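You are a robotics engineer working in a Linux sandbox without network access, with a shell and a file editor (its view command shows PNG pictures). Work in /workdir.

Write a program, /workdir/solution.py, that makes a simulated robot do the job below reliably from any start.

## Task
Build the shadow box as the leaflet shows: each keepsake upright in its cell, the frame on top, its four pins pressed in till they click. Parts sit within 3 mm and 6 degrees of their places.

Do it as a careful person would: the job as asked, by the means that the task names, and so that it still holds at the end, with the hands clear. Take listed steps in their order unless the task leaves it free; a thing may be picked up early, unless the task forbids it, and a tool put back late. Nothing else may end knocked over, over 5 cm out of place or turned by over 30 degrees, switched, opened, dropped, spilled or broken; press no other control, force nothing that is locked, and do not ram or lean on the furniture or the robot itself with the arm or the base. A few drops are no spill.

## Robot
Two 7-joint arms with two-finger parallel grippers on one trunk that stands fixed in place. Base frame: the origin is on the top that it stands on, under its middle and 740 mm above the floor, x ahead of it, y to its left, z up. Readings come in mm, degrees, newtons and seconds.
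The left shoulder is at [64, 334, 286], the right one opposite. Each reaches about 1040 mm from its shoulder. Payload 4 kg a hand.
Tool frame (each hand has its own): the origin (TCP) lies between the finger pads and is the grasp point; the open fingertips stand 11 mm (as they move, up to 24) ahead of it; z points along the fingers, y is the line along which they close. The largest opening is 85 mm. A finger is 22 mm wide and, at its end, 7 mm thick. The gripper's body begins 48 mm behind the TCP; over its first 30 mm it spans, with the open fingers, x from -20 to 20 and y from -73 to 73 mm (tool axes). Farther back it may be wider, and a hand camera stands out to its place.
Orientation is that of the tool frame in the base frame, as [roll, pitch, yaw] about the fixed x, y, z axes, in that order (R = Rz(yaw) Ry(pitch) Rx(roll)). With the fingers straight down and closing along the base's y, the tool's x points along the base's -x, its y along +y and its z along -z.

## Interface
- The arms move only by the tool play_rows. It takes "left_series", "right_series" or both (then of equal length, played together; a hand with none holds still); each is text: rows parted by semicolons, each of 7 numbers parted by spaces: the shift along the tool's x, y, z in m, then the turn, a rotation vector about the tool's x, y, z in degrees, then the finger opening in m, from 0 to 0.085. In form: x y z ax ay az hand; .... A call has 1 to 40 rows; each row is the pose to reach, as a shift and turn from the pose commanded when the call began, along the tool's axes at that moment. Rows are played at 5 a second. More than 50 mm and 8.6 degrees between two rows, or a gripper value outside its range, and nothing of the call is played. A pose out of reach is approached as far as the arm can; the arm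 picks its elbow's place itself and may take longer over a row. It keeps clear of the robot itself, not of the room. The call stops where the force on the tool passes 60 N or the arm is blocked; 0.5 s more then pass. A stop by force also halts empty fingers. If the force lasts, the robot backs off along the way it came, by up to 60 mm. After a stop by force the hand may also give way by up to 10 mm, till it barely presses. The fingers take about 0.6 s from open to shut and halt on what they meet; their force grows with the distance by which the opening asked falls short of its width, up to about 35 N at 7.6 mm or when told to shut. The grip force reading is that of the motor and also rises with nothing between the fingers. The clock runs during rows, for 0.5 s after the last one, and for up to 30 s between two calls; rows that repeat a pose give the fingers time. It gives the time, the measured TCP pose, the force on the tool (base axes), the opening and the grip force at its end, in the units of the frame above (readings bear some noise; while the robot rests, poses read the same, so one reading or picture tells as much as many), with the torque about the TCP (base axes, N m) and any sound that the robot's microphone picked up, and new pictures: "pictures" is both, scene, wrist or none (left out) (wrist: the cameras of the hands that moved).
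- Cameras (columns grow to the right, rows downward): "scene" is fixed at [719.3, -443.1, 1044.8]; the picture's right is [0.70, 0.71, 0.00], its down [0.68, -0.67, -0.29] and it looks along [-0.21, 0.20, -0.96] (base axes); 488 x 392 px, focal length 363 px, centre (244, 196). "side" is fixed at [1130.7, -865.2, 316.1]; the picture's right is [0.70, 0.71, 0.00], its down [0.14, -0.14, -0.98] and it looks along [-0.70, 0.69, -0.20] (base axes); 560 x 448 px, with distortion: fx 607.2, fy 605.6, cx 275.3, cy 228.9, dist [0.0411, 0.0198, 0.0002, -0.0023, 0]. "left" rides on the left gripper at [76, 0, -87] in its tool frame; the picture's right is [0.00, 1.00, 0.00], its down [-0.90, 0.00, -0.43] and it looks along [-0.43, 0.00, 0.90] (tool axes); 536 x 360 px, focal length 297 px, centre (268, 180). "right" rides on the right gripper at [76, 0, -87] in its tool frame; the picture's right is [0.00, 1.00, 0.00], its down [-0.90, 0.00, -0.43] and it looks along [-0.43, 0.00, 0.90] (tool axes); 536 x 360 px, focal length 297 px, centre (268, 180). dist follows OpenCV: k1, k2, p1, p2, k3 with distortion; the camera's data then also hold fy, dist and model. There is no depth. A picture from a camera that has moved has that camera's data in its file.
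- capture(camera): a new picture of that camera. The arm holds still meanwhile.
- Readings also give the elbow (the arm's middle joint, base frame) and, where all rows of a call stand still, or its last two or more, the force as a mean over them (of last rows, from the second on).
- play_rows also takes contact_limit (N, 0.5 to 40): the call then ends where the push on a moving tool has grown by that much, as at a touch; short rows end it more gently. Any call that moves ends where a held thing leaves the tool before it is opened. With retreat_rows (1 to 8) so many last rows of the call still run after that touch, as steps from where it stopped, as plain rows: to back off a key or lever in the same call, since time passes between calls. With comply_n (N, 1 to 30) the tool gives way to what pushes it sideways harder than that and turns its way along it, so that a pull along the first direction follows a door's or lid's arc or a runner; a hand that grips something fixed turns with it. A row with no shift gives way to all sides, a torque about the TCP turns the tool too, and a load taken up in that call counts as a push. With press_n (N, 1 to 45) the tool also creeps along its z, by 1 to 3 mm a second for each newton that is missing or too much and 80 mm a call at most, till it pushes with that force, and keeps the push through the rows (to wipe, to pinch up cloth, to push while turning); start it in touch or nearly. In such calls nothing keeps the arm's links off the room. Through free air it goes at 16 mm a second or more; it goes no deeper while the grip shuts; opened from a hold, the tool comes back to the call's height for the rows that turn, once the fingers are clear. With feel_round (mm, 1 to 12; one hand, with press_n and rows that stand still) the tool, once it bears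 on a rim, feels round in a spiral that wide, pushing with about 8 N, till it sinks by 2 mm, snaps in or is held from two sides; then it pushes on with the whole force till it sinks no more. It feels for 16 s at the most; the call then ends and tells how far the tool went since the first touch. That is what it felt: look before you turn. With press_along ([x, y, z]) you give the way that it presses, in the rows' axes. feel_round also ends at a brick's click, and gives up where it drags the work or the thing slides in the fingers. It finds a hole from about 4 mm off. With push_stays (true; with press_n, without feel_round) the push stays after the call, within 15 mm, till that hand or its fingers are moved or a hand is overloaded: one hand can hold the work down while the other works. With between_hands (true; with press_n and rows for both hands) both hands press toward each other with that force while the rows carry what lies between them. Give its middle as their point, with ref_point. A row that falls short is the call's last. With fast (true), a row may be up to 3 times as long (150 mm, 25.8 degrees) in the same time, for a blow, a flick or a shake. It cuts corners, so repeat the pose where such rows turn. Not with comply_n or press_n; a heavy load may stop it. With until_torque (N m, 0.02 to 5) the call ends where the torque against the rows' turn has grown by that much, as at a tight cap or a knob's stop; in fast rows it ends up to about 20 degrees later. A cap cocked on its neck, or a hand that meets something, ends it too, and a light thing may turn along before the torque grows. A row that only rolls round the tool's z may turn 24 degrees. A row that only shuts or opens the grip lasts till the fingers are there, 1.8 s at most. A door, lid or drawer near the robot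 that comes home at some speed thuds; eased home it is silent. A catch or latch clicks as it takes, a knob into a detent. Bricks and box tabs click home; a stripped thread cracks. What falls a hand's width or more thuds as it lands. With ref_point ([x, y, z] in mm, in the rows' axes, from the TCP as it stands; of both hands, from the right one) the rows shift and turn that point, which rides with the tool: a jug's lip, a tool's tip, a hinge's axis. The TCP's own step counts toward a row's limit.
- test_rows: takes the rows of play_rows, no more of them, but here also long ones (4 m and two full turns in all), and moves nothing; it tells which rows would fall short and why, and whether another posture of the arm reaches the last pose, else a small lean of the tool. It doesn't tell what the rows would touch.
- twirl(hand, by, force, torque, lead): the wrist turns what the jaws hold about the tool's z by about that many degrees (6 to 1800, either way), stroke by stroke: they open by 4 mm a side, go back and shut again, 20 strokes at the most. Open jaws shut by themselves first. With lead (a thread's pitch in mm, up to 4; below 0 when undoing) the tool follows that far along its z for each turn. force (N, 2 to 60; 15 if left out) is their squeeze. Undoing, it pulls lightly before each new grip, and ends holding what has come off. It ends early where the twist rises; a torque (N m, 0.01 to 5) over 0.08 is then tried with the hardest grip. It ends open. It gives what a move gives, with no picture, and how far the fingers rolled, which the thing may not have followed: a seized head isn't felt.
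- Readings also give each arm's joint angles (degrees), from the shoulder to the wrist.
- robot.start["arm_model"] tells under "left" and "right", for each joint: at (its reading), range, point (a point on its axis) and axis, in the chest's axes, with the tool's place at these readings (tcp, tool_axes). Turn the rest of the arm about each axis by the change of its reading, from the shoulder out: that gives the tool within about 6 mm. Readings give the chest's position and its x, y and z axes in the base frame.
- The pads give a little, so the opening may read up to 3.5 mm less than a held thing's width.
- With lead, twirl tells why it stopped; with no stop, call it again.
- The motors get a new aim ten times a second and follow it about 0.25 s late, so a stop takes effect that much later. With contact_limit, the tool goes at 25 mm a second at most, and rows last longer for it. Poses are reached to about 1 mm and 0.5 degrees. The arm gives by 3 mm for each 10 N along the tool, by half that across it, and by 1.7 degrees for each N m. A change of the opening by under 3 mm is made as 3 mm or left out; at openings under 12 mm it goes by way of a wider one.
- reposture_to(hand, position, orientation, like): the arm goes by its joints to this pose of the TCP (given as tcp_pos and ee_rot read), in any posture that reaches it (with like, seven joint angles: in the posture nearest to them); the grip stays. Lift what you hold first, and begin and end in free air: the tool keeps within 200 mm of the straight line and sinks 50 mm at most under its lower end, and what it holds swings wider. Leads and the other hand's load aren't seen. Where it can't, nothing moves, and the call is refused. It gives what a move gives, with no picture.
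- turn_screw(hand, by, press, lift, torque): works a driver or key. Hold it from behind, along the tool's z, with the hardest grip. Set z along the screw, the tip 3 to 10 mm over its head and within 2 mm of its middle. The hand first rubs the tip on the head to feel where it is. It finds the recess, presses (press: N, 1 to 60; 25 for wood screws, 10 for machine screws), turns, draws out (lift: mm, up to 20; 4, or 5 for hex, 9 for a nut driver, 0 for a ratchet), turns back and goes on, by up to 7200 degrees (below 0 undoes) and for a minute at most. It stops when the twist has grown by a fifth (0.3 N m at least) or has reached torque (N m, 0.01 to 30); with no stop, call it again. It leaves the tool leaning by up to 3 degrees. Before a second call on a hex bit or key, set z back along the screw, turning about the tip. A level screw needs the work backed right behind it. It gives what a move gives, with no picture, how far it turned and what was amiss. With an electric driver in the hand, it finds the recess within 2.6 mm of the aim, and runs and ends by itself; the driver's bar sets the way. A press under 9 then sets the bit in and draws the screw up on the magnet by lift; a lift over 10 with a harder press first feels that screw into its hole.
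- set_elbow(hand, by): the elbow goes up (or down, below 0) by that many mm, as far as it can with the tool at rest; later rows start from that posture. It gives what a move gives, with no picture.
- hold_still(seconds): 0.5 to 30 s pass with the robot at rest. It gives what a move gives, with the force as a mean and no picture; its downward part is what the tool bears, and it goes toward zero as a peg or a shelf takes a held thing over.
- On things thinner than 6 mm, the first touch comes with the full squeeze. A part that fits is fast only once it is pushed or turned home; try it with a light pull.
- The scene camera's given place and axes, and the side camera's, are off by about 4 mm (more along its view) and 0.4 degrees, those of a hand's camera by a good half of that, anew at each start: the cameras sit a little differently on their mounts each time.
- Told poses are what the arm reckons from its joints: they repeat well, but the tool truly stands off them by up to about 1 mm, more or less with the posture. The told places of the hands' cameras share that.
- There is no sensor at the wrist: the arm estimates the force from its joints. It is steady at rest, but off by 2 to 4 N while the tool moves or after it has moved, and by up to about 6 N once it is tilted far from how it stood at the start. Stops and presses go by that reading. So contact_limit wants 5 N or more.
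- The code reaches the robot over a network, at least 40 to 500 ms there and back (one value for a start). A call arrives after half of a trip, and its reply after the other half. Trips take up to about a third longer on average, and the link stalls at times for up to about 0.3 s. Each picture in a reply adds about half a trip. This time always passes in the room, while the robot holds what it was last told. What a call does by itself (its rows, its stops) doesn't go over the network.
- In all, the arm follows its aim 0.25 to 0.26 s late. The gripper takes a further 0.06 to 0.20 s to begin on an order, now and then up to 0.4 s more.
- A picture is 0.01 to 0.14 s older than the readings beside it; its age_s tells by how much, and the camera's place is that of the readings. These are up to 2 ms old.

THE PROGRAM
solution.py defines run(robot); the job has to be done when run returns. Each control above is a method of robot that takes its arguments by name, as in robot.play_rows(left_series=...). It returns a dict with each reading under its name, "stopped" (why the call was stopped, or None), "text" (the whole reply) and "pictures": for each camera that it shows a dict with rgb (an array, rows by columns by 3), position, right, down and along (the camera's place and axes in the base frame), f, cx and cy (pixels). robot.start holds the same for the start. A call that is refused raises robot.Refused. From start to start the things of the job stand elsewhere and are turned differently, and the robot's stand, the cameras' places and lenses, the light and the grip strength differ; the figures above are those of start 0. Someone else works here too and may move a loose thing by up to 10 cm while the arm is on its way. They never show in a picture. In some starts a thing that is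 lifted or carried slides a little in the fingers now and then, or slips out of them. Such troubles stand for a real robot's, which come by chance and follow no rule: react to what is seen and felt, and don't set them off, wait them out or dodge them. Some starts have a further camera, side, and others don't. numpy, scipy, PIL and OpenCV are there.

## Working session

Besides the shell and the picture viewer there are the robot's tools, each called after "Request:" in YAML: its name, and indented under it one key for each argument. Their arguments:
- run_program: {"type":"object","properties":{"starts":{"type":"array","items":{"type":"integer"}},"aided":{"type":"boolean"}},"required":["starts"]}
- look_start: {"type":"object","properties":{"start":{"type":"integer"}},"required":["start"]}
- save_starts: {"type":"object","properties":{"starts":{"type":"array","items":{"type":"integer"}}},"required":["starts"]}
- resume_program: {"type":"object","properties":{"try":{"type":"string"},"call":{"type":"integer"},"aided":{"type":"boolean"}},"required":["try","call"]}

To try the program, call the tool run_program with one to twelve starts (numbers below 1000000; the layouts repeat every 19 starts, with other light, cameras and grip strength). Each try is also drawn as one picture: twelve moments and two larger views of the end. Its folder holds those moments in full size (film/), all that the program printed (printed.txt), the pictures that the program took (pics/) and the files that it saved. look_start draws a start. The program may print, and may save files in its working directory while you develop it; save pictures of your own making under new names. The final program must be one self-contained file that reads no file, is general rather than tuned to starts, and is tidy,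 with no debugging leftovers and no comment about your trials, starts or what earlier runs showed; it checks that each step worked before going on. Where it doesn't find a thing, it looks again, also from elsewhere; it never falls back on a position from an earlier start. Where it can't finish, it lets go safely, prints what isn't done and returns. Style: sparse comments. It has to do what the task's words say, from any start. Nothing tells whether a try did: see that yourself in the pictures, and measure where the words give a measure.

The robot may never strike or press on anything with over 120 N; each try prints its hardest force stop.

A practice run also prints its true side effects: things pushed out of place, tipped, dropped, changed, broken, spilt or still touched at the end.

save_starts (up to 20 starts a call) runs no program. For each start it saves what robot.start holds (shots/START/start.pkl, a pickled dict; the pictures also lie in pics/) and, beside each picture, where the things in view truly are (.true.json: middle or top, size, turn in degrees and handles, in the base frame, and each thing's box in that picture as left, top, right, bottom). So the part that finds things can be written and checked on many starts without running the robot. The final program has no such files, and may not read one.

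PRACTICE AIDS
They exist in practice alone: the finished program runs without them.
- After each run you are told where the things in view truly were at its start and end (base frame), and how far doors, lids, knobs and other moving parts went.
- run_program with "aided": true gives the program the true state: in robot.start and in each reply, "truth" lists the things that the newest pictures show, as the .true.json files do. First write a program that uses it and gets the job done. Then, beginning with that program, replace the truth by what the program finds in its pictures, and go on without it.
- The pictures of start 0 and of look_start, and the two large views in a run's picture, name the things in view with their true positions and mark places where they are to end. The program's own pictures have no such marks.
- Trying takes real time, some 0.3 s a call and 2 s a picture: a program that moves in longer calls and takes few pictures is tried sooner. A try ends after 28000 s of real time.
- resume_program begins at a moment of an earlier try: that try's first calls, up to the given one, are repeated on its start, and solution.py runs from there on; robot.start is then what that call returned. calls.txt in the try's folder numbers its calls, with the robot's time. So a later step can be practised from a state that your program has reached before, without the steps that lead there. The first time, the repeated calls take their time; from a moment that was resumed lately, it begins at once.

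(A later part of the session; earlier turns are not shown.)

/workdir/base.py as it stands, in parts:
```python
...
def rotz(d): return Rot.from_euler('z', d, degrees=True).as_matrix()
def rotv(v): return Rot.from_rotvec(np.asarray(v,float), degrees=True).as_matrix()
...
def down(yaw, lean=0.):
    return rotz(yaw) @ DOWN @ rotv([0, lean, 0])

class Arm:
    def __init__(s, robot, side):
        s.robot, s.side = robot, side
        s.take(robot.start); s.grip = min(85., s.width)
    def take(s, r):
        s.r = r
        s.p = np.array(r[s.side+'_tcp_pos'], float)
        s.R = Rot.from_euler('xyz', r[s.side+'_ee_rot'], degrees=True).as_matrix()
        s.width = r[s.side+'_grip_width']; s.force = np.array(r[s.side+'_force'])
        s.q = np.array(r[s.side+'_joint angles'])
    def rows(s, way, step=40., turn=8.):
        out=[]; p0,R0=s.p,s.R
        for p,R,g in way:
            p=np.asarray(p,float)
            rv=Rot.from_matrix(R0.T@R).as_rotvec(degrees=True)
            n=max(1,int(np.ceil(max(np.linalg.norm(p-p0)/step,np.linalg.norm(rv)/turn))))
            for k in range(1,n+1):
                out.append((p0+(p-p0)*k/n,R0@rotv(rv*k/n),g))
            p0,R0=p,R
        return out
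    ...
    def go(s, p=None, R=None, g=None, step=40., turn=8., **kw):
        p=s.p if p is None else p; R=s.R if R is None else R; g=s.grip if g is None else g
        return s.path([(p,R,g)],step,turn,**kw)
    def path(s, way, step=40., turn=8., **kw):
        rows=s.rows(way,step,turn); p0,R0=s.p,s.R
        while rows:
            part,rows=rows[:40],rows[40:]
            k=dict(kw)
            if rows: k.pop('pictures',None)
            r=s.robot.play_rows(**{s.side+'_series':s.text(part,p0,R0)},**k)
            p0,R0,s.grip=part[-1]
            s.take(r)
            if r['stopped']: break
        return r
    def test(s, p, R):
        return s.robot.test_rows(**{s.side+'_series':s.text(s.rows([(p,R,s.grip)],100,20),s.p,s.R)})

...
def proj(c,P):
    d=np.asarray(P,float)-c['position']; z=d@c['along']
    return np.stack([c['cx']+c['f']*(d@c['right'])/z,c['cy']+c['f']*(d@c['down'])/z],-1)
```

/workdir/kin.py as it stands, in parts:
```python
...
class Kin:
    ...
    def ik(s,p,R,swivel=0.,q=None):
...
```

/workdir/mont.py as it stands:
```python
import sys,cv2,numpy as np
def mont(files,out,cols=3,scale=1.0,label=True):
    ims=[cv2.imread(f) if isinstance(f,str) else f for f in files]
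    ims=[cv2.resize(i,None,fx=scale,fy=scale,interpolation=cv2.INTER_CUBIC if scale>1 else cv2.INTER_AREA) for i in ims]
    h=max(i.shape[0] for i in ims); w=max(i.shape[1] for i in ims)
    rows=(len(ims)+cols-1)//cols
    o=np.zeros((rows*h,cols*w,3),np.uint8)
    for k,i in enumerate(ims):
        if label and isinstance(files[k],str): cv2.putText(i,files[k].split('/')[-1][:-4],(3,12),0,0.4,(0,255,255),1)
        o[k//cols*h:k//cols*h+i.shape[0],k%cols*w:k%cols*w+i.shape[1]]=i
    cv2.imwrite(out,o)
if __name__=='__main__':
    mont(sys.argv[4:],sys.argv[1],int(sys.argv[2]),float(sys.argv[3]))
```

View /workdir/v/a.png

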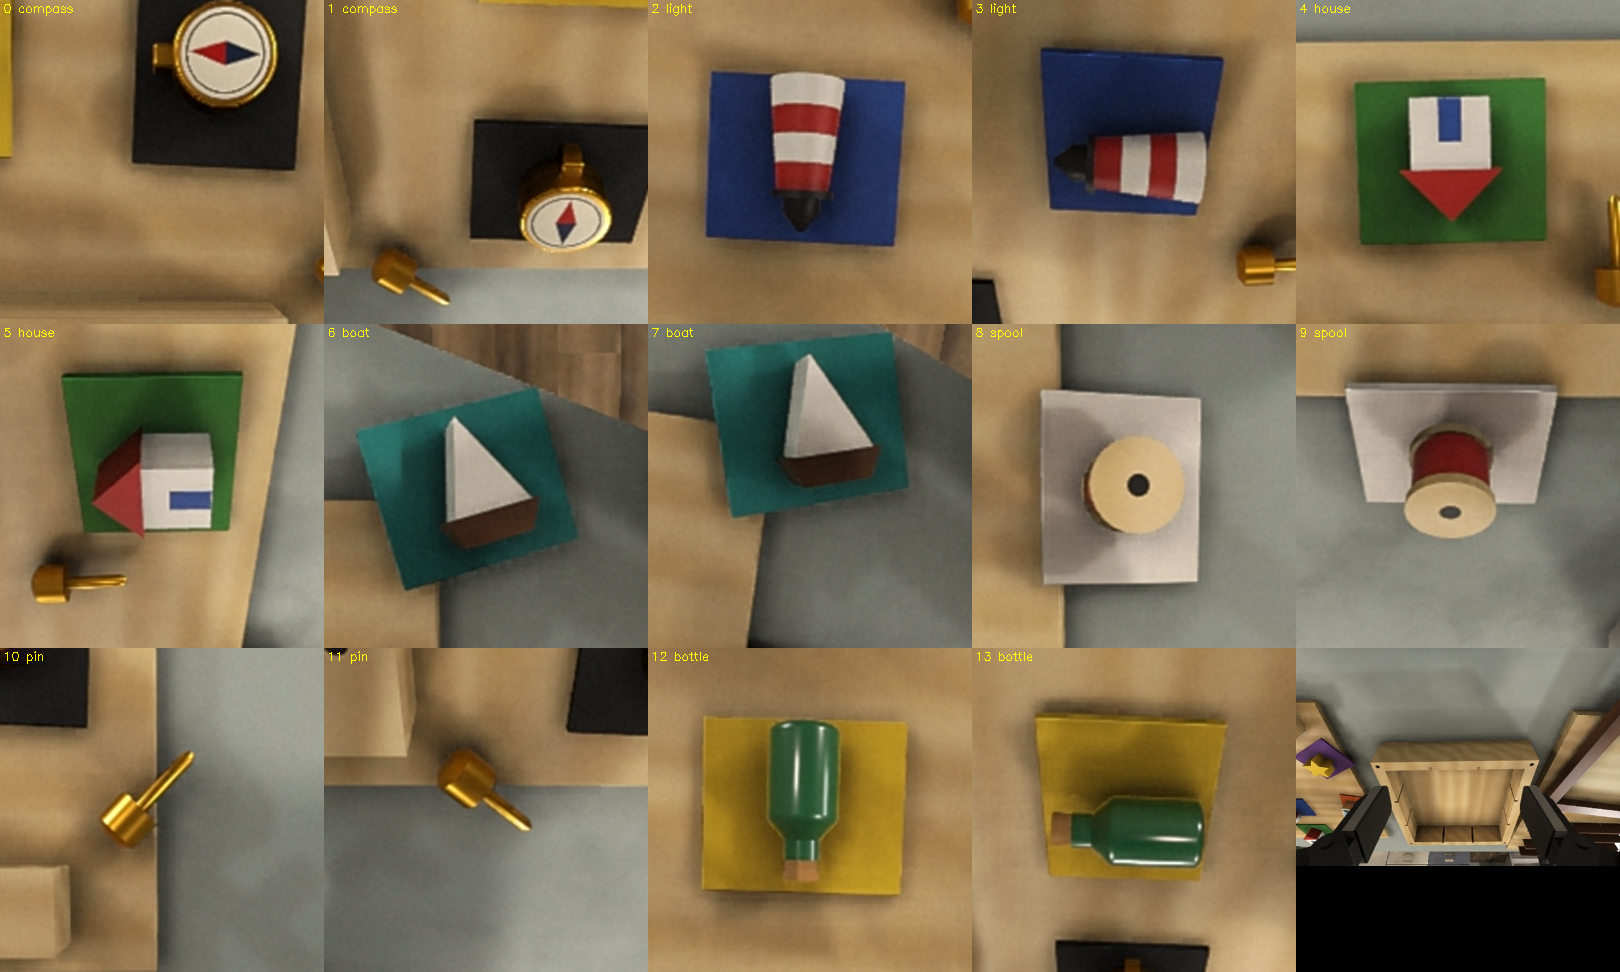

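```bash
cd /workdir; python3 - <<'E'
s=open('base.py').read()
s=s.replace("s.take(robot.start); s.grip = min(85., s.width)","s.take(robot.start); s.grip = min(85., s.width); s.cp,s.cR=s.p,s.R")
s=s.replace("out=[]; p0,R0=s.p,s.R","out=[]; p0,R0=s.cp,s.cR")
s=s.replace("p=s.p if p is None else p; R=s.R if R is None else R","p=s.cp if p is None else p; R=s.cR if R is None else R")
s=s.replace("rows=s.rows(way,step,turn); p0,R0=s.p,s.R","rows=s.rows(way,step,turn); p0,R0=s.cp,s.cR")
s=s.replace("""            s.take(r)
            if r['stopped']: break""","""            s.take(r); s.cp,s.cR=p0,R0
            if r['stopped'] or 'out of reach' in r['text']:
                s.cp,s.cR=s.p,s.R; break""")
s=s.replace("'%.5f'","'%.6f'")
s=s.replace("    def test(","""    def rep(s,p,Rr,sw=0):
        p=np.array(p,float); q=s.k.ik(p,Rr,sw)
        r=s.robot.reposture_to(hand=s.side,position=list(map(float,p)),orientation=Rot.from_matrix(Rr).as_euler('xyz',degrees=True).tolist(),like=q.tolist())
        s.take(r); s.cp,s.cR=p,Rr
        return r
    def st(s,n=''): print(n,s.r['time'],'err',s.p-s.cp,Rot.from_matrix(s.R@s.cR.T).as_rotvec(degrees=True),s.q,s.force,s.width)
    def test(""")
s+="\nnp.set_printoptions(precision=2,suppress=True,linewidth=200)\n"
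open('base.py','w').write(s)
E
cat > solution.py <<'E'
import sys; sys.path.insert(0,'/workdir')
from base import *
from kin import Kin
def run(robot):
    L,R=Arm(robot,'left'),Arm(robot,'right')
    L.k,R.k=Kin(robot.start,'left'),Kin(robot.start,'right')
    L.go(L.p+[0,0,380-L.p[2]])
    L.rep([330,300,380],down(180))
    R.rep([500,-250,300],down(180)); R.st('rep')
    Rr=down(180,15); p=np.array([505,-200,130.])
    R.go(p+[0,0,30],Rr,20); R.st('go')
    R.go(p); R.st('down')
    for k in range(3): R.go(R.cp+[0,0,-2]); R.st('d2')
    for k in range(2): R.go(R.cp+[0,0,-8],step=2); R.st('d8')
    R.go(); R.st('same')
    for k in range(6): R.go(R.cp+[0,0.3,0]); R.st('y+')
    for k in range(6): R.go(R.cp+[0,-0.3,0]); R.st('y-')
    for k in range(4): R.go(R=rotz(0.2)@R.cR); R.st('r+')
    for k in range(5): R.go(R=rotz(-0.2)@R.cR); R.st('r-')
    for k in range(5):
        p=R.cp+[0,0.3,0]
        R.path([(p+[0,0,10],R.cR,20),(p,R.cR,20)],step=5); R.st('bob')
    for k in range(3): R.go(R.cp+[0,0,-8],step=2); R.st('d8')
E
```

```text
(no output)
```

Request:
run_program:
  starts: [0]

```text
start 0: the program ran to its end; ended at 52 s after 40 calls; force stops 0; side effects: none; picture: runs/006_start0/film.png
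truly, at the start (base frame, mm): keepsake case middle [508.0, -192.0, 18.0], turned 0.0 degrees; lighthouse tile middle [239.0, -167.0, 19.0], turned -72.0 degrees; star tile middle [349.0, -108.0, 17.0], turned -5.0 degrees; boat tile middle [150.0, -320.0, 17.0], turned 105.0 degrees; compass tile middle [163.0, -128.0, 17.0], turned -1.0 degrees; heart tile middle [333.0, -282.0, 18.0], turned 2.0 degrees; bottle tile middle [196.0, 47.0, 10.0], turned -98.0 degrees; house tile middle [242.0, -296.0, 18.0], turned -141.0 degrees; photo tile middle [333.0, -205.0, 17.0], turned -3.0 degrees; spool tile middle [130.0, -228.0, 20.0], turned -99.0 degrees; long divider middle [746.0, -340.0, 17.0], turned 0.0 degrees; short divider middle [746.0, -274.0, 17.0], turned 0.0 degrees; long divider middle [746.0, -307.0, 17.0], turned 0.0 degrees; short divider middle [746.0, -241.0, 17.0], turned 0.0 degrees; glazed frame middle [737.0, -95.0, 20.0], turned -7.0 degrees; corner pin middle [142.0, -74.0, 15.0], turned 168.0 degrees
truly, at the end (base frame, mm): keepsake case middle [508.0, -192.0, 18.0], turned 0.0 degrees; lighthouse tile middle [239.0, -167.0, 19.0], turned -72.0 degrees; star tile middle [349.0, -108.0, 17.0], turned -5.0 degrees; boat tile middle [150.0, -320.0, 17.0], turned 105.0 degrees; compass tile middle [163.0, -128.0, 17.0], turned -1.0 degrees; heart tile middle [333.0, -282.0, 18.0], turned 2.0 degrees; bottle tile middle [196.0, 47.0, 10.0], turned -98.0 degrees; house tile middle [242.0, -296.0, 18.0], turned -141.0 degrees; photo tile middle [333.0, -205.0, 17.0], turned -3.0 degrees; spool tile middle [130.0, -228.0, 20.0], turned -99.0 degrees; long divider middle [746.0, -340.0, 17.0], turned 0.0 degrees; short divider middle [746.0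, -274.0, 17.0], turned 0.0 degrees; long divider middle [746.0, -307.0, 17.0], turned 0.0 degrees; short divider middle [746.0, -241.0, 17.0], turned 0.0 degrees; glazed frame middle [737.0, -95.0, 20.0], turned -7.0 degrees; corner pin middle [142.0, -74.0, 15.0], turned 168.0 degrees
5  23.2 -26.1] [-0.6  1.1  1.1] 19.4
y- 30.0 err [0.4 0.3 0.3] [ 0.1  -0.1  -0.27] [ 22.7  27.9   4.2 114.9   7.5  23.2 -26.1] [-0.5  1.1  1. ] 19.4
y- 30.8 err [-0.3 -0.1  0.3] [ 0.1  -0.1  -0.27] [ 22.6  27.8   4.2 115.    7.5  23.1 -26. ] [0.7 0.1 1.1] 19.4
y- 31.6 err [-0.3  0.3  0.3] [ 0.1  -0.1  -0.27] [ 22.7  27.8   4.2 115.    7.5  23.1 -26. ] [0.7 0.2 1.2] 19.4
y- 32.3 err [-0.3  0.5  0.3] [ 0.1  -0.1  -0.27] [ 22.7  27.8   4.2 115.    7.5  23.1 -26. ] [0.7 0.2 1.3] 19.4
y- 33.1 err [0.4 0.1 0.4] [ 0.1  -0.1  -0.27] [ 22.5  27.9   4.1 114.9   7.5  23.1 -25.9] [ 0.2 -0.6  0.2] 19.4
r+ 33.9 err [0.4 0.1 0.2] [ 0.1  -0.1   0.13] [ 22.1  27.9   3.8 115.    7.6  23.  -25.3] [0.4 0.6 0.5] 19.4
r+ 34.6 err [0.4 0.1 0.4] [ 0.1  -0.1  -0.17] [ 22.1  27.9   3.8 115.    7.6  23.  -25.3] [0.4 0.6 0.6] 19.4
r+ 35.4 err [0.4 0.  0.3] [ 0.1  -0.1   0.23] [ 21.8  27.9   3.5 115.    7.6  23.  -24.8] [ 0.9 -0.3 -1.1] 19.4
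r+ 36.2 err [0.4 0.1 0.4] [ 0.1  -0.1  -0.07] [ 21.8  27.8   3.5 115.    7.6  23.  -24.8] [ 1.1 -0.5 -1.1] 19.4
r- 37.0 err [0.4 0.1 0.3] [ 0.1  -0.1   0.13] [ 21.8  27.8   3.5 115.    7.6  23.  -24.8] [ 1.  -0.4 -1. ] 19.4
r- 37.7 err [0.4 0.2 0.4] [ 0.1  -0.1  -0.17] [ 22.1  27.9   3.8 115.    7.6  23.  -25.4] [ 1.3  0.1 -1.7] 19.4
r- 38.5 err [0.4 0.2 0.3] [ 0.1  -0.1   0.03] [ 22.1  27.9   3.8 115.    7.6  23.  -25.3] [ 1.4  0.2 -1.7] 19.4
r- 39.3 err [0.4 0.2 0.3] [ 0.1  -0.1   0.23] [ 22.1  27.9   3.8 115.    7.6  23.  -25.3] [ 1.3  0.3 -1.7] 19.4
r- 40.0 err [-0.3 -0.6  0.2] [ 0.1  -0.1  -0.07] [ 22.4  27.8   4.1 115.1   7.5  23.  -25.8] [ 1.6 -0.8  0.7] 19.4
bob 41.6 err [0.  0.1 0.3] [ 0.1  -0.1  -0.07] [ 22.6  27.9   4.2 115.    7.5  23.  -25.9] [1.2 0.8 2.2] 19.4
bob 43.4 err [0.  0.1 0.6] [ 0.1  -0.1  -0.07] [ 22.7  27.8   4.2 115.    7.5  23.1 -26. ] [1.2 0.8 0.8] 19.4
bob 45.0 err [-0.2 -0.2  0.2] [ 0.1  -0.1  -0.07] [ 22.7  27.9   4.3 115.    7.5  23.  -26. ] [1.5 1.2 1.3] 19.4
bob 46.6 err [-0.3 -0.   0.1] [ 0.1  -0.1  -0.07] [ 22.8  27.9   4.3 115.    7.5  23.  -26. ] [1.7 0.  1.2] 19.4
bob 48.1 err [-0.2  0.2  0. ] [ 0.1  -0.1   0.03] [ 22.9  27.9   4.3 115.    7.5  23.1 -26.1] [1.9 0.7 0. ] 19.4
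d8 49.5 err [-0.4  0.3  0. ] [ 0.1  -0.1  -0.07] [ 23.   28.9   4.5 115.4   7.5  21.7 -26.2] [0.6 2.7 1.5] 19.4
d8 50.9 err [-0.6  0.1  0.4] [ 0.1  -0.1  -0.07] [ 23.1  29.8   4.7 115.9   7.6  20.3 -26.4] [ 0.5 -0.4  1.3] 19.4
d8 52.2 err [-0.4 -0.1 -0.2] [ 0.1  -0.1  -0.07] [ 23.2  30.9   4.9 116.3   7.6  18.8 -26.5] [1.2 1.5 0.4] 19.4
```

```bash
cd /workdir; cat runs/006_start0/printed.txt | head -12
```

```text
rep 15.9 err [0.2 0.3 0. ] [-0.2  0.2  0. ] [11.7 19.8  2.  83.5 -0.6 77.  -9.6] [0.2 0.2 0.4] 85.3
go 17.3 err [ 0.2 -0.1  0. ] [ 0.   0.  -0.3] [ 21.9  22.2   3.3 111.4   6.8  32.5 -24.6] [2.  1.5 0.5] 19.4
down 18.1 err [ 0.2 -0.1  0. ] [ 0.1  -0.1  -0.27] [ 22.2  25.4   3.7 113.6   7.3  27.  -25.3] [0.1 1.5 0.7] 19.4
d2 18.8 err [ 0.5 -0.3 -0.3] [ 0.1  -0.1  -0.27] [ 22.2  25.6   3.7 113.7   7.3  26.6 -25.4] [0.3 1.3 1.9] 19.4
d2 19.6 err [ 0.1 -0.1 -0.2] [ 0.1  -0.1  -0.27] [ 22.2  25.8   3.8 113.9   7.3  26.3 -25.4] [1.  2.2 0.6] 19.4
d2 20.3 err [-0.1 -0.2  0.4] [ 0.1  -0.1  -0.27] [ 22.2  26.    3.8 114.    7.3  26.  -25.5] [2.2 1.9 2. ] 19.4
d8 21.7 err [ 0.   0.  -0.3] [-0.  -0.1 -0.3] [ 22.4  27.    4.  114.5   7.5  24.5 -25.7] [1.2 0.7 1.3] 19.4
d8 23.1 err [0.6 0.  0.3] [ 0.1  -0.1  -0.27] [ 22.5  27.9   4.1 115.    7.5  23.1 -25.9] [0.9 0.1 0.6] 19.4
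same 23.9 err [0.6 0.  0.5] [ 0.1  -0.1  -0.27] [ 22.5  27.9   4.1 115.    7.5  23.1 -25.9] [1.  0.2 0.6] 19.4
y+ 24.6 err [ 0.6 -0.3  0.5] [ 0.1  -0.1  -0.27] [ 22.5  27.9   4.1 114.9   7.5  23.1 -25.9] [1.1 0.1 0.6] 19.4
y+ 25.4 err [-0.6  0.2  0.3] [ 0.1  -0.1  -0.27] [ 22.7  27.8   4.2 115.    7.6  23.1 -26. ] [ 1.9 -0.3  0.9] 19.4
y+ 26.2 err [-0.5 -0.1  0.4] [ 0.1  -0.1  -0.27] [ 22.7  27.8   4.2 115.    7.5  23.1 -26. ] [ 1.7 -0.4  0.8] 19.4
```

```bash
cd /workdir
cat > ortho.py <<'E'
import numpy as np,cv2,pickle
from base import *
def ortho(c,centre,yaw,z,size,res):
    n=(np.array(size)*res).astype(int)
    X,Y=np.meshgrid((np.arange(n[0])+.5)/res-size[0]/2,size[1]/2-(np.arange(n[1])+.5)/res)
    P=np.stack([X,Y,0*X],-1)@rotz(yaw).T+[centre[0],centre[1],z]
    uv=proj(c,P).astype(np.float32)-.5
    return cv2.remap(c['rgb'],uv[...,0],uv[...,1],cv2.INTER_CUBIC)[...,::-1].copy()
def grid(im,res,step=5):
    h,w=im.shape[:2]
    for k in range(-40,41):
        for j in range(-40,41):
            cv2.circle(im,(int(w/2+k*step*res),int(h/2+j*step*res)),2 if k==0 and j==0 else 1 if k%2==0 and j%2==0 else 0,(255,255,0),-1)
    return im
E
cat > t1.py <<'E'
import numpy as np,cv2,pickle
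from base import *
from scipy.optimize import least_squares
log=pickle.load(open('runs/004_start0/log.pkl','rb'))
cams=[list(log[i][1]['pictures'].values())[0] for i in (0,1,2,3,4,5,9,11)]
def edges(d):
    ox,oy,ix,iy,hx,hy,hr,gx,gy,gw,gd,fz=d
    P=[];N=[];K=[]
    def seg(a,b,n,k,z=0,m=None):
        a,b=np.array(a,float),np.array(b,float); m=m or 20
        for t in (np.arange(m)+.5)/m: P.append([*(a+(b-a)*t),z]); N.append([*n,0]); K.append(k)
    for s in (1,-1):
        seg((s*ox,-80),(s*ox,80),(s,0),0); seg((-90,s*oy),(90,s*oy),(0,s),0)
        seg((s*ix,-70),(s*ix,70),(-s,0),1); seg((-80,s*iy),(80,s*iy),(0,-s),1)
        for t in (1,-1):
            for a in np.arange(8)*np.pi/4:
                P.append([s*hx+hr*np.cos(a),t*hy+hr*np.sin(a),0]); N.append([-np.cos(a),-np.sin(a),0]); K.append(2)
            for u in (1,-1):
                seg((s*(ix+1),t*gy+u*gw/2),(s*(ix+3),t*gy+u*gw/2),(0,-u),3,m=2)
                seg((t*gx+u*gw/2,s*(iy+1)),(t*gx+u*gw/2,s*(iy+3)),(-u,0),3,m=2)
            seg((s*(ix+gd),t*gy-.5),(s*(ix+gd),t*gy+.5),(-s,0),4,m=2)
            seg((t*gx-.5,s*(iy+gd)),(t*gx+.5,s*(iy+gd)),(0,-s),4,m=2)
    return np.array(P),np.array(N),np.array(K)
def cam(c,x):
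    R=np.c_[c['right'],c['down'],c['along']]; R2=R@rotv(x[3:6])
    return dict(position=c['position']+R@x[:3],right=R2[:,0],down=R2[:,1],along=R2[:,2],f=c['f'],cx=c['cx']-.5,cy=c['cy']-.5)
x=np.r_[508,-192,0,np.zeros(6),99,87,87,75,93,81,2.2,29.5,25.5,3.8,4,0,np.zeros(6*len(cams))]
def world(x,i):
    P,N,K=edges(x[9:21]); R=rotz(x[2]); e=x[21+6*i:27+6*i]
    c=cam(cam(cams[i],x[3:9]),e); c['cx']+=.5; c['cy']+=.5
    W=P@R.T+[x[0],x[1],36]
    return c,W,N@R.T,K
for reach in (8,4,3,2,2):
    obs=[]
    for i,c0 in enumerate(cams):
        c,W,N,K=world(x,i); uv=proj(c,W); T=np.cross(N,[0,0,1]); t=proj(c,W+T*.1)-uv; t/=np.linalg.norm(t,axis=1)[:,None]
        n=np.c_[t[:,1],-t[:,0]]; n*=np.sign(((proj(c,W+N*.1)-uv)*n).sum(1))[:,None]
        s=np.arange(-reach-1,reach+1.01,.25)
        g=(c0['rgb'].astype(np.float32)@np.float32([.6,.4,0]))
        pts=(uv[:,None]+s[None,:,None]*n[:,None]).astype(np.float32)
        pr=cv2.remap(g,pts[...,0],pts[...,1],cv2.INTER_CUBIC)
        d=pr[:,:-4]-pr[:,4:]; k=d[:,1:-1].argmax(1)+1; a=np.arange(len(k))
        y0,y1,y2=d[a,k-1],d[a,k],d[a,k+1]
        off=s[k+2]+.25*np.clip(.5*(y0-y2)/np.minimum(y0-2*y1+y2,-1e-6),-1,1)
        ok=(y1>8)&(uv[:,0]>8)&(uv[:,0]<528)&(uv[:,1]>8)&(uv[:,1]<215)&((K<2)|(reach<5))
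        obs.append((ok,(uv+off[:,None]*n)[ok],n[ok]))
    def res(y):
        o=[]
        for i,(ok,m,n) in enumerate(obs):
            c,W,N,K=world(y,i); o.append(((proj(c,W[ok])-m)*n).sum(1)/.3)
        pri=np.r_[y[3:6]/3,y[6:9]/.3,(y[21:].reshape(-1,6)/[.3,.3,.3,.05,.05,.05]).ravel(),y[20],((y[9]+y[11])-186)*100]
        return np.r_[np.concatenate(o),pri]
    r=least_squares(res,x,loss='soft_l1',max_nfev=8); x=r.x
    print(reach,np.median(np.abs(r.fun))*.3,x[:21])
print(x[21:].reshape(-1,6))
E
time python3 t1.py
```

```text
8 0.6439117025598731 [ 507.84 -192.01    0.11   -0.07    0.36   -0.89   -0.23   -0.2    -0.11   98.89   86.6    87.03   74.65   93.     81.      2.2    29.5    25.5     3.8     4.      0.  ]
4 0.2563394425836581 [ 508.09 -191.99    0.17   -0.12    0.63   -2.21   -0.24   -0.18   -0.19   98.86   86.36   86.77   74.33   92.79   80.45    2.01   29.32   25.24    3.56    3.84   -0.  ]
3 0.1823654072033559 [ 508.04 -191.91    0.2    -0.18    0.78   -2.57   -0.17   -0.12   -0.2    98.82   86.44   86.73   74.44   92.71   80.42    2.13   29.37   25.31    3.49    3.84   -0.  ]
2 0.11546145264321885 [ 507.9  -191.79    0.24   -0.6     1.18   -3.25   -0.1     0.12   -0.2    99.     86.84   86.83   74.7    92.9    80.76    2.18   29.46   25.4     3.46    3.89   -0.  ]
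2 0.11257213360533552 [ 507.9  -191.77    0.25   -0.66    1.28   -3.37   -0.08    0.15   -0.19   99.07   86.89   86.9    74.75   92.95   80.8     2.19   29.48   25.41    3.46    3.88   -0.  ]
[[ 0.    0.07 -0.2   0.01 -0.03 -0.  ]
 [ 0.07  0.25 -0.66 -0.01  0.08  0.03]
 [ 0.    0.11 -0.09 -0.02  0.    0.01]
 [-0.05  0.29 -0.93  0.02  0.16  0.03]
 [-0.17  0.26 -0.67  0.01  0.04 -0.01]
 [-0.15 -0.03 -0.29  0.03 -0.01 -0.06]
 [-0.11 -0.02 -0.08 -0.01 -0.06  0.01]
 [-0.16  0.13 -0.04 -0.01 -0.04 -0.04]]
real	0m17.167s
user	0m18.174s
sys	0m0.128s
```

```bash
cd /workdir
mkdir -p src; cat > src/a_geometry.py <<'E'
"""Builds the shadow box: dividers, nine keepsake tiles, the glazed frame and its four pins.

Lengths are in mm, angles in degrees, poses are 4x4 matrices in the robot's base frame.
"""
from itertools import product

import cv2
import numpy as np
from numpy.linalg import inv, norm
from scipy.spatial.transform import Rotation


class Trouble(Exception):
    """A step that cannot be finished."""


# ---------------------------------------------------------------- geometry

def pose(position=(0, 0, 0), axes=np.eye(3)):
    T = np.eye(4)
    T[:3, :3], T[:3, 3] = axes, position
    return T


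def shift(x=0., y=0., z=0.):
    return pose((x, y, z))


def turn(x=0., y=0., z=0.):
    return pose(axes=Rotation.from_rotvec([x, y, z], degrees=True).as_matrix())


def step(v):
    return shift(*v[:3]) @ turn(*v[3:6])


def between(A, B):
    """Shift and rotation vector that lead from pose A to pose B, in A's axes."""
    D = inv(A) @ B
    return np.r_[D[:3, 3], Rotation.from_matrix(D[:3, :3]).as_rotvec(degrees=True)]


def apply(T, points):
    return np.asarray(points, float) @ T[:3, :3].T + T[:3, 3]


def raised(T, by):
    return shift(z=by) @ T


def at_height(T, z):
    return raised(T, z - T[2, 3])


def flat(x, y, z, yaw):
    return shift(x, y, z) @ turn(z=yaw)


def yaw_of(T):
    return np.degrees(np.arctan2(T[1, 0] - T[0, 1], T[0, 0] + T[1, 1]))


def tilt_of(T):
    return np.degrees(np.arccos(np.clip(T[2, 2], -1, 1)))


def levelled(T, z):
    return flat(T[0, 3], T[1, 3], z, yaw_of(T))


def apart(A, B):
    return norm(A[:2, 3] - B[:2, 3])


def wrap(angle, period=360.):
    return (angle + period / 2) % period - period / 2


def unit(v):
    return v / np.maximum(norm(v, axis=-1, keepdims=True), 1e-9)


def rectangle(width, height, x=0., y=0.):
    return np.array([[-1, -1], [1, -1], [1, 1], [-1, 1]]) * [width / 2, height / 2] + [x, y]


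def disc(radius, x=0., y=0., sides=16):
    a = np.arange(sides) * 2 * np.pi / sides
    return np.c_[x + radius * np.cos(a), y + radius * np.sin(a)]


def lifted(polygon, z):
    return np.c_[polygon, np.full(len(polygon), z)]


def prism(polygon, low, high):
    return np.vstack([lifted(polygon, low), lifted(polygon, high)])


DOWN = np.diag([-1., 1., -1., 1.])


def pointing(yaw, lean=0.):
    """Fingers down, camera toward yaw + 180; a positive lean swings the fingers to the camera's side."""
    return turn(z=yaw) @ DOWN @ turn(y=lean)


def fingertip(opening):
    """How far the fingertips stand ahead of the TCP."""
    return 24.3 - 57.15 * (1 - np.sqrt(1 - ((opening - 12) / 114.3) ** 2))
E
cat > src/b_arm.py <<'E'


# ---------------------------------------------------------------- arms

WRIST = 309.5


class Chain:
    """Kinematics of one arm, from the model that the robot gives at the start."""

    def __init__(self, start, side):
        model = start["arm_model"][side]
        chest = pose(start["chest position"], np.array(start["chest axes"]).T)
        self.zero = np.array(model["at"])
        self.low, self.high = np.array(model["range"]).T
        self.points = apply(chest, model["point"])
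        self.axes = unit(np.array(model["axis"]) @ chest[:3, :3].T)
        self.tool = chest @ pose(model["tcp"], np.array(model["tool_axes"]).T)

    def forward(self, q):
        turns = Rotation.from_rotvec(self.axes * np.radians(q - self.zero)[:, None]).as_matrix()
        T, points, axes = np.eye(4), [], []
        for point, axis, R in zip(self.points, self.axes, turns):
            points.append(apply(T, point))
            axes.append(T[:3, :3] @ axis)
            T = T @ pose(point - R @ point, R)
        return T @ self.tool, np.array(points), np.array(axes)

    def bearing(self, T):
        wrist = apply(T, (0, 0, -WRIST)) - self.points[0]
        return np.degrees(np.arctan2(wrist[1], wrist[0]))

    def inverse(self, T, swivel=0.):
        """Joint angles with the elbow up and the third joint at swivel, or None."""
        if not 240 < norm(apply(T, (0, 0, -WRIST)) - self.points[1]) < 734:
            return None
        q = np.array([self.bearing(T) * self.axes[0, 2], 30, swivel, 90, 0, 60, 0])
        q[6] = between(self.forward(q)[0], T)[5]
        free = [0, 1, 3, 4, 5, 6]
        for _ in range(40):
            here, points, axes = self.forward(q)
            error = np.r_[(T - here)[:3, 3] / 300, Rotation.from_matrix((T @ inv(here))[:3, :3]).as_rotvec()]
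            if np.abs(error).max() < 2e-3:
                return wrap(q)
            J = np.c_[np.cross(axes, here[:3, 3] - points) / 300, axes].T[:, free]
            d = np.linalg.solve(J.T @ J + 1e-4 * np.eye(6), J.T @ error)
            q[free] += np.degrees(d) * min(1, 0.5 / np.abs(d).max())
        return None

    def strain(self, T):
        """0 for an easy pose, more near a joint's end or a singular wrist, inf out of reach."""
        q = self.inverse(T)
        if q is None or not (14 < q[3] < 141 and 2 < q[5] < 112 and abs(q[4]) < 110 and abs(q[6]) < 168):
            return np.inf
        return (max(0, q[3] - 130) + max(0, 35 - q[3]) / 2 + max(0, 20 - q[5])
                + max(0, abs(q[6]) - 150) / 2 + max(0, abs(q[4]) - 45) / 5) / 10


class Arm:
    def __init__(self, robot, side):
        self.robot, self.side = robot, side
        self.chain = Chain(robot.start, side)
        self.read(robot.start)
        self.aim = self.at
        self.opening = min(85., self.width)
        self.mount = inv(self.at) @ camera_pose(robot.start["pictures"][side])
        self.correction = np.eye(4)
        self.load = []

    def read(self, reply):
        side = self.side
        self.reply = reply
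        axes = Rotation.from_euler("xyz", reply[side + "_ee_rot"], degrees=True).as_matrix()
        self.at = pose(reply[side + "_tcp_pos"], axes)
        self.width = reply[side + "_grip_width"]
        self.force = np.array(reply[side + "_force"])
        self.q = np.array(reply[side + "_joint angles"])

    def rows(self, way):
        return {self.side + "_series": "; ".join(
            " ".join(f"{v:.6f}" for v in [*between(self.aim, T) / [1e3, 1e3, 1e3, 1, 1, 1], opening / 1e3])
            for T, opening in way)}

    def play(self, poses, opening=None, **options):
        """One row for each pose. True if the last one was reached."""
        self.opening = self.opening if opening is None else float(np.clip(opening, 0, 85))
        for first in range(0, len(poses), 40):
            part = poses[first:first + 40]
            self.read(self.robot.play_rows(**self.rows([(T, self.opening) for T in part]), **options))
            if self.reply["stopped"] or "out of reach" in self.reply["text"]:
                self.aim = self.at
                return False
            self.aim = part[-1]
        return True

    def line(self, goal, start=None, stride=30., swing=7.):
        start = self.aim if start is None else start
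        d = between(start, goal)
        n = max(1, int(np.ceil(max(norm(d[:3]) / stride, norm(d[3:]) / swing))))
        return [start @ step(d * k / n) for k in range(1, n + 1)]

    def move(self, goal, opening=None, stride=30., **options):
        return self.play(self.line(goal, stride=stride), opening, **options)

    def grip(self, opening):
        self.play([self.aim] * 3, opening)
        return self.width

    def route(self, goal, height, start=None, q=None):
        """Up, across and down, turning the way that keeps the last joint in its range."""
        start, q = (self.aim, self.q) if start is None else (start, q)
        A, B = (at_height(T, max(height, T[2, 3])) for T in (start, goal))
        target = self.chain.inverse(goal)
        yaws = [yaw_of(T @ DOWN) for T in (A, B)]
        leans = [between(np.eye(4), T @ inv(pointing(yaw))) for T, yaw in zip((A, B), yaws)]
        spin = wrap(yaws[1] - yaws[0])
        if target is not None:
            sense = self.chain.axes[0, 2]
            expected = sense * (target[[0, 4, 6]].sum() - q[[0, 4, 6]].sum() + 0.7 * q[2])
            spin += 360 * round((expected - spin) / 360)
        n = int(np.ceil(max(1, norm((B - A)[:3, 3]) / 38, (abs(spin) + norm((leans[1] - leans[0])[3:])) / 8)))
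        across = []
        for t in np.arange(1, n + 1) / n:
            axes = turn(*(leans[0] * (1 - t) + leans[1] * t)[3:]) @ pointing(yaws[0] + spin * t)
            across.append(shift(*(A * (1 - t) + B * t)[:3, 3]) @ axes)
        up = self.line(A, start) if A[2, 3] > start[2, 3] + 1 else []
        return up + across + (self.line(goal, B) if B[2, 3] > goal[2, 3] + 1 else [])

    def travel(self, goal, height, opening=None):
        return self.play(self.route(goal, height), opening)

    def reposture(self, goal):
        q = self.chain.inverse(goal)
        angles = Rotation.from_matrix(goal[:3, :3]).as_euler("xyz", degrees=True)
        self.read(self.robot.reposture_to(hand=self.side, position=goal[:3, 3].tolist(),
                                          orientation=angles.tolist(), like=q.tolist()))
        self.aim = self.at if self.reply["stopped"] else goal

    def look(self):
        picture = self.robot.capture(camera=self.side)["pictures"][self.side]
        return View(picture, self)

    def camera_on(self, point, distance, axes, row=130):
        """Tool pose with these axes that shows the point in the given row of the picture."""
        seen = apply(self.mount, unit(np.array([0, (row - 180) / 297, 1])) * distance)
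        return shift(*(np.asarray(point) - apply(axes, seen))) @ axes
E
cat > src/c_vision.py <<'E'


# ---------------------------------------------------------------- pictures

def camera_pose(picture):
    u, _, vt = np.linalg.svd(np.c_[picture["right"], picture["down"], picture["along"]])
    return pose(picture["position"], u @ vt)


def gripper_blocks(opening):
    """Convex blocks round the fingers, in the tool frame."""
    tip, gap = fingertip(opening), opening / 2
    blocks = []
    for s in (1, -1):
        blocks.append(prism(rectangle(24, 9, 0, s * (gap + 3.5)), tip - 39, tip + 0.5))
        blocks.append(np.vstack([lifted(rectangle(17, 12, 0, s * (gap + 7)), tip - 17),
                                 lifted(rectangle(30, 26, 0, s * (gap + 15)), tip - 45)]))
        blocks.append(np.vstack([lifted(rectangle(41, 18, 0, s * (gap + 6)), tip - 38),
                                 lifted(rectangle(41, 70, 0, s * 40), -62)]))
    return blocks


class View:
    def __init__(self, picture, arm=None):
        self.rgb = picture["rgb"].astype(np.float32)
        self.f = picture["f"]
        self.centre = np.array([picture["cx"], picture["cy"]]) - 0.5
        self.told = camera_pose(picture)
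        self.arm = arm
        self.free = np.zeros(self.rgb.shape[:2], np.uint8)
        self.free[3:-3, 3:-3] = 1
        if arm:
            self.tool = self.told @ inv(arm.mount)
            for block in gripper_blocks(arm.width):
                self.hide(apply(self.tool, block))

    @property
    def pose(self):
        return self.told @ self.arm.correction if self.arm else self.told

    def project(self, points):
        p = apply(inv(self.pose), points)
        return self.centre + self.f * p[..., :2] / np.maximum(p[..., 2:], 1)

    def hull(self, points):
        return cv2.convexHull(np.round(self.project(points)).clip(-9999, 9999).astype(np.int32))

    def hide(self, points, mask=None, margin=3):
        mask = self.free if mask is None else mask
        hull = self.hull(points)
        cv2.fillConvexPoly(mask, hull, 0)
        cv2.polylines(mask, [hull], True, 0, 2 * margin + 1)

    def overhead(self, image, grid, z):
        """The image as it would lie on the level z, and where it is known."""
        uv = self.project(np.dstack([grid, np.full(grid.shape[:2], z)]))
        return sample(image, uv), sample(self.free, uv, cv2.INTER_NEAREST) > 0


def sample(image, uv, how=cv2.INTER_LINEAR):
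    uv = uv.astype(np.float32)
    return cv2.remap(image, uv[..., 0], uv[..., 1], how)


def edges_of(polygon, z, spacing, outward=1, margin=0.):
    """Rows of point, tangent and outward normal along the sides of an anticlockwise polygon."""
    rows = []
    for a, b in zip(polygon, np.roll(polygon, -1, 0)):
        length, (tx, ty) = norm(b - a), unit(b - a)
        n = max(1, int((length - 2 * margin) / spacing))
        for s in margin + (np.arange(n) + 0.5) / n * (length - 2 * margin):
            rows.append([a[0] + tx * s, a[1] + ty * s, z, tx, ty, 0, outward * ty, -outward * tx, 0])
    return np.array(rows)


def facing(edges, eye):
    """Whether the upright face below each edge shows from the eye."""
    return ((eye - edges[:, :3]) * edges[:, 6:]).sum(1) > 0


def silhouette(edges, eye, depth):
    edges = edges.copy()
    edges[facing(edges, eye), 2] -= depth
    return edges


class Marks:
    """Where one picture shows the edges of a part, searched across each edge near pose T."""

    def __init__(self, view, part, T, reach):
        self.view = view
        edges = part.outline(apply(inv(T), view.pose[:3, 3]), reach)
        free = view.free.copy()
        for block in part.blocks:
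            view.hide(apply(T, block), free, 2)
        uv = view.project(apply(T, edges[:, :3]))
        along, outward = (view.project(apply(T, edges[:, :3] + 0.1 * edges[:, k:k + 3])) - uv for k in (3, 6))
        along = unit(along)
        across = along[:, ::-1] * [1, -1]
        across *= np.sign((across * outward).sum(1))[:, None]
        ends = uv[:, None] + across[:, None] * np.array([-1, 0, 1])[:, None] * min(reach, 3)
        seen = sample(free, ends, cv2.INTER_NEAREST).all(1)
        self.points, uv, along, self.across = edges[seen, :3], uv[seen], along[seen], across[seen]
        self.uv, self.strength = uv, np.zeros(len(uv))
        if not len(uv):
            return
        offsets = np.arange(-reach - 1, reach + 1.01, 0.25)
        line = uv[:, None] + offsets[:, None] * self.across[:, None]
        tone = part.tone(view, T)
        profile = sum(sample(tone, line + s * along[:, None], cv2.INTER_CUBIC) for s in (-1, 0, 1)) / 3
        drop, offsets = profile[:, :-6] - profile[:, 6:], offsets[3:-3]
        drop *= sample(free, line, cv2.INTER_NEAREST)[:, 3:-3]
        best = (drop * (1 - 0.3 * (offsets / reach) ** 2))[:, 1:-1].argmax(1) + 1
        a, b, c = (drop[np.arange(len(uv)), best + k] for k in (-1, 0, 1))
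        found = offsets[best] + 0.25 * np.clip((a - c) / np.minimum(2 * (a - 2 * b + c), -1e-6), -1, 1)
        self.uv = uv + found[:, None] * self.across
        self.strength = np.clip(b / part.contrast - 0.5, 0, 1)

    def errors(self, T):
        """Misfit in pixels, and its slopes for a step of the part and for a step of the camera."""
        M = inv(self.view.pose) @ T
        p = apply(M, self.points)
        error = ((self.view.project(apply(T, self.points)) - self.uv) * self.across).sum(1)
        slope = np.c_[self.across, -(self.across * p[:, :2]).sum(1) / p[:, 2]] * self.view.f / p[:, 2:]
        own = slope @ M[:3, :3]
        return (error, np.c_[own, np.radians(np.cross(self.points, own))],
                -np.c_[slope, np.radians(np.cross(p, slope))])


PIXEL_NOISE = 0.5


def robust(error, strength, reach):
    return strength / (1 + (error / (0.25 * reach)) ** 2) / PIXEL_NOISE ** 2


class Fit:
    """Pose of a part that best matches its edges in the views; slack is how far each axis may give."""

    def __init__(self, part, views, guess, slack, reaches=(8, 4, 2, 2)):
        T, stiffness = guess, np.diag(1 / np.square(slack))
        for reach in reaches:
            marks = [Marks(view, part, T, reach) for view in views]
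            strength = np.concatenate([m.strength for m in marks])
            for _ in range(4):
                error, J = (np.concatenate(x) for x in zip(*(m.errors(T)[:2] for m in marks)))
                weighted = J.T * robust(error, strength, reach)
                H = weighted @ J + stiffness
                T = T @ step(np.linalg.solve(H, stiffness @ between(T, guess) - weighted @ error))
        self.pose, self.marks = T, marks
        self.count = (strength * (np.abs(error) < 0.8)).sum()
        self.share = self.count / max(len(error), 1)
        self.doubt = np.sqrt(np.diag(inv(H)))


def calibrate(arm, part, views, T):
    """Finds how the hand camera really sits, from views of one part that stands level."""
    slack = np.r_[20, 20, 0.5, 0.02, 0.02, 5, 3, 3, 3, 0.4, 0.4, 0.4, [0.3, 0.3, 0.3, 0.04, 0.04, 0.04] * len(views)]
    stiffness, guess = np.diag(1 / slack ** 2), T
    for reach in (8, 4, 2, 2):
        marks = [Marks(view, part, T, reach) for view in views]
        for _ in range(4):
            H, g = stiffness.copy(), np.zeros(len(slack))
            g[:12] = stiffness[:12, :12] @ np.r_[between(T, guess), between(arm.correction, np.eye(4))]
            for k, m in enumerate(marks):
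                error, of_part, of_camera = m.errors(T)
                J = np.zeros((len(error), len(slack)))
                J[:, :6], J[:, 6:12], J[:, 12 + 6 * k:18 + 6 * k] = of_part, of_camera, of_camera
                weighted = J.T * robust(error, m.strength, reach)
                H += weighted @ J
                g -= weighted @ error
            d = np.linalg.solve(H, g)
            T, arm.correction = T @ step(d[:6]), arm.correction @ step(d[6:12])
    return T


def area_grid(box, size):
    x0, x1, y0, y1 = box
    return np.dstack(np.meshgrid(np.arange(x0, x1, size), np.arange(y0, y1, size)))


def search(part, views, box, z, size, yaws, keep=3):
    """Level poses in the box at which the part's outline lies best on edges of its tone."""
    grid = area_grid(box, size)
    edges = part.outline(np.array([0, 0, 1e4]), 8)
    total, known = np.zeros(grid.shape, np.float32), np.zeros(grid.shape[:2], np.float32)
    for view in views:
        tone, seen = view.overhead(part.tone(view, None), grid, z)
        tone = cv2.GaussianBlur(tone, (0, 0), 0.8)
        slope = np.dstack([cv2.Sobel(tone, cv2.CV_32F, *d, scale=0.25) for d in ((1, 0), (0, 1))])
        seen = cv2.erode(seen.astype(np.uint8), np.ones((3, 3)))
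        total += slope / (norm(slope, axis=2, keepdims=True) + part.contrast) * seen[..., None]
        known += seen
    total /= np.maximum(known, 1)[..., None]
    half = int(norm(edges[:, :2], axis=1).max() / size) + 2
    best, best_yaw = np.full(known.shape, -1.), np.zeros(known.shape)
    for yaw in yaws:
        R = turn(z=yaw)
        column, row = (np.round(apply(R, edges[:, :3])[:, :2] / size).astype(int) + half).T
        kernel = np.zeros((2 * half + 1, 2 * half + 1, 2), np.float32)
        np.add.at(kernel, (row, column), -apply(R, edges[:, 6:])[:, :2] / len(edges))
        score = sum(cv2.filter2D(total[..., k], -1, kernel[..., k], borderType=cv2.BORDER_CONSTANT) for k in (0, 1))
        best_yaw[score > best] = yaw
        best = np.maximum(best, score)
    found = []
    for _ in range(keep):
        row, column = np.unravel_index(best.argmax(), best.shape)
        found.append(flat(*grid[row, column], z, best_yaw[row, column]))
        cv2.circle(best, (int(column), int(row)), int(12 / size), -1, -1)
    return found
E
cat > src/d_parts.py <<'E'


# ---------------------------------------------------------------- the kit

RIM = 36.
FLOOR = 6.
HOLES = rectangle(186, 162)
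GROOVE_X, GROOVE_Y = 29.5, 25.5
BENCH = (40, 960, -460, 160)


class Case:
    """Origin in the middle of the rim's top."""
    contrast, blocks = 14., []
    rim = np.vstack([edges_of(rectangle(198, 174), 0, 4, 1, 3), edges_of(rectangle(174, 150), 0, 4, -1, 3)])
    holes = np.vstack([edges_of(disc(2.25, x, y, 12), 0, 9, -1) for x, y in HOLES])

    def outline(self, eye, reach):
        rim = self.rim[~facing(self.rim, eye) | (eye[2] > 1e3)]
        return np.vstack([rim, self.holes]) if reach < 4 else rim

    def tone(self, view, T):
        return view.rgb @ np.float32([1, 0, -0.35])


class Divider:
    """Origin in the middle of the top edge."""
    contrast, blocks, height = 14., [], 26.

    def __init__(self, name, length):
        self.name, self.length = name, length
        self.shows = 18.
        sides = edges_of(rectangle(length, 3), 0, 3, 1, 4)
        self.sides = sides[np.abs(sides[:, 7]) > 0.5]
        self.ends = np.array([[s * length / 2, y, -1, 0, 1, 0, s, 0, 0] for s in (1, -1) for y in (-0.3, 0, 0.3)])

    def outline(self, eye, reach):
        ends = self.ends[~facing(self.ends, eye)]
        return np.vstack([silhouette(self.sides, eye, self.shows), ends, ends])

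    def tone(self, view, T):
        return -np.minimum(view.rgb[..., 1], 120)


CASE = Case()
LONG, SHORT = Divider("long divider", 181), Divider("short divider", 157)
E
cat > dev.py <<'E'


# ---- dev
import pickle
np.set_printoptions(precision=2, suppress=True, linewidth=200)
LOG = []
def info(T): return np.round([*T[:3, 3], yaw_of(T), tilt_of(T)], 2)
def keep(name, view):
    LOG.append(dict(name=name, rgb=view.rgb.astype(np.uint8), told=view.told, f=view.f, side=view.arm and view.arm.side,
        mount=view.arm and view.arm.mount, corr=view.arm and view.arm.correction, width=view.arm and view.arm.width))
    pickle.dump(LOG[-1], open('views.pkl', 'ab'))
    return view
def st(a, n=''):
    r = a.reply
    print(n, 't', r['time'], 'at', a.at[:3, 3], 'err', between(a.aim, a.at), 'F', a.force, 'w', a.width, r['stopped'], [l for l in r['text'].split('\n') if 'reach' in l or 'sound' in l or 'hear' in l])
E
cat > build.py <<'E'
import sys,glob
parts=sorted(glob.glob('/workdir/src/*.py'))+sys.argv[1:]
open('/workdir/solution.py','w').write(''.join(open(p).read() for p in parts))
E
cat > lib.py <<'E'
import glob,pickle,types
for _p in sorted(glob.glob('/workdir/src/*.py'))+['/workdir/dev.py']: exec(compile(open(_p).read(),_p,'exec'))
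from mont import mont
def load(run):
    out=[];arms={}
    f=open(glob.glob(f'/workdir/runs/{run}*')[0]+'/views.pkl','rb')
    while True:
        try: d=pickle.load(f)
        except EOFError: break
        out.append(mkview(d))
    return out
def mkview(d):
    T=d['told']; h,w=d['rgb'].shape[:2]
    a=d['side'] and types.SimpleNamespace(side=d['side'],mount=d['mount'],correction=d['corr'],width=d['width'],gain=d.get('gain',np.ones(3,np.float32)),load=[])
    v=View(dict(rgb=d['rgb'],f=d['f'],cx=w/2,cy=h/2,position=T[:3,3],right=T[:3,0],down=T[:3,1],along=T[:3,2]),a); v.name=d['name']; v.d=d
    return v
def show(v,fits=(),s=2,mask=False,crop=None):
    im=cv2.resize(v.rgb.clip(0,255).astype(np.uint8)[...,::-1],None,fx=s,fy=s,interpolation=cv2.INTER_CUBIC)
    if mask:
        m=cv2.resize(v.free,None,fx=s,fy=s,interpolation=0); cv2.drawContours(im,cv2.findContours(m,cv2.RETR_LIST,1)[0],-1,(255,0,255),1)
    for f in fits:
        for m in f.marks:
            if m.view is v and len(m.points):
                e=m.errors(f.pose)[0]
                for p,ee,ss in zip(v.project(apply(f.pose,m.points)),e,m.strength):
                    cv2.circle(im,tuple(int(x) for x in (p+.5)*s),1,(0,255,0) if abs(ee)<.8 and ss>.5 else (0,0,255),-1)
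    if crop: im=im[int(crop[2]*s):int(crop[3]*s),int(crop[0]*s):int(crop[1]*s)].copy()
    cv2.putText(im,str(getattr(v,'name','')),(3,12),0,0.4,(0,255,255),1)
    return im
E
cat > exp.py <<'E'
def run(robot):
    L, R = Arm(robot, 'left'), Arm(robot, 'right')
    L.move(at_height(L.aim, 380)); L.reposture(shift(330, 300, 380) @ pointing(180))
    R.reposture(shift(500, -250, 330) @ pointing(180))
    views = []
    for x in (330, 620):
        R.travel(shift(x, -180, 330) @ pointing(180, 20), 0); views.append(keep('survey', R.look()))
    fits = [Fit(CASE, views, T, [20, 20, 1, .1, .1, 10]) for T in search(CASE, views, BENCH, RIM, 2.5, range(0, 180, 2))]
    for f in fits: print(info(f.pose), f.count, f.share)
    case = max(fits, key=lambda f: f.count).pose
    cv = []
    for yaw, lean, d in ((180, 10, 240), (270, 0, 220), (90, 0, 220), (135, 20, 170), (200, -15, 200)):
        R.travel(R.camera_on(case[:3, 3], d, pointing(yaw, lean), 140), 0); st(R); cv.append(keep('cal', R.look()))
    case = calibrate(R, CASE, cv, case); print(info(case), between(np.eye(4), R.correction))
    for v in cv:
        f = Fit(CASE, [v], case, [3, 3, 1, .05, .05, 2]); print(between(case, f.pose), f.share, f.doubt)
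    for w in (85, 60, 40, 20, 0):
        R.travel(shift(*case[:2, 3], 45) @ pointing(180), 80, w); keep('open', R.look())
        R.move(at_height(R.aim, 5), stride=1.5, contact_limit=6); st(R, 'touch')
        R.read(robot.hold_still(seconds=0.6)); st(R, 'still')
        R.move(raised(R.aim, 30)); st(R, 'up')
    for x, y, yaw, lean in ((760, -290, 180, 20), (740, -240, 180, 20), (740, -330, 180, 20), (740, -320, 100, -20)):
        R.travel(R.camera_on((x, y, 25), 220 if lean > 0 else 150, pointing(yaw, lean), 150), 120, 85); keep('div', R.look())
E
python3 build.py dev.py exp.py
```

```text
(no output)
```

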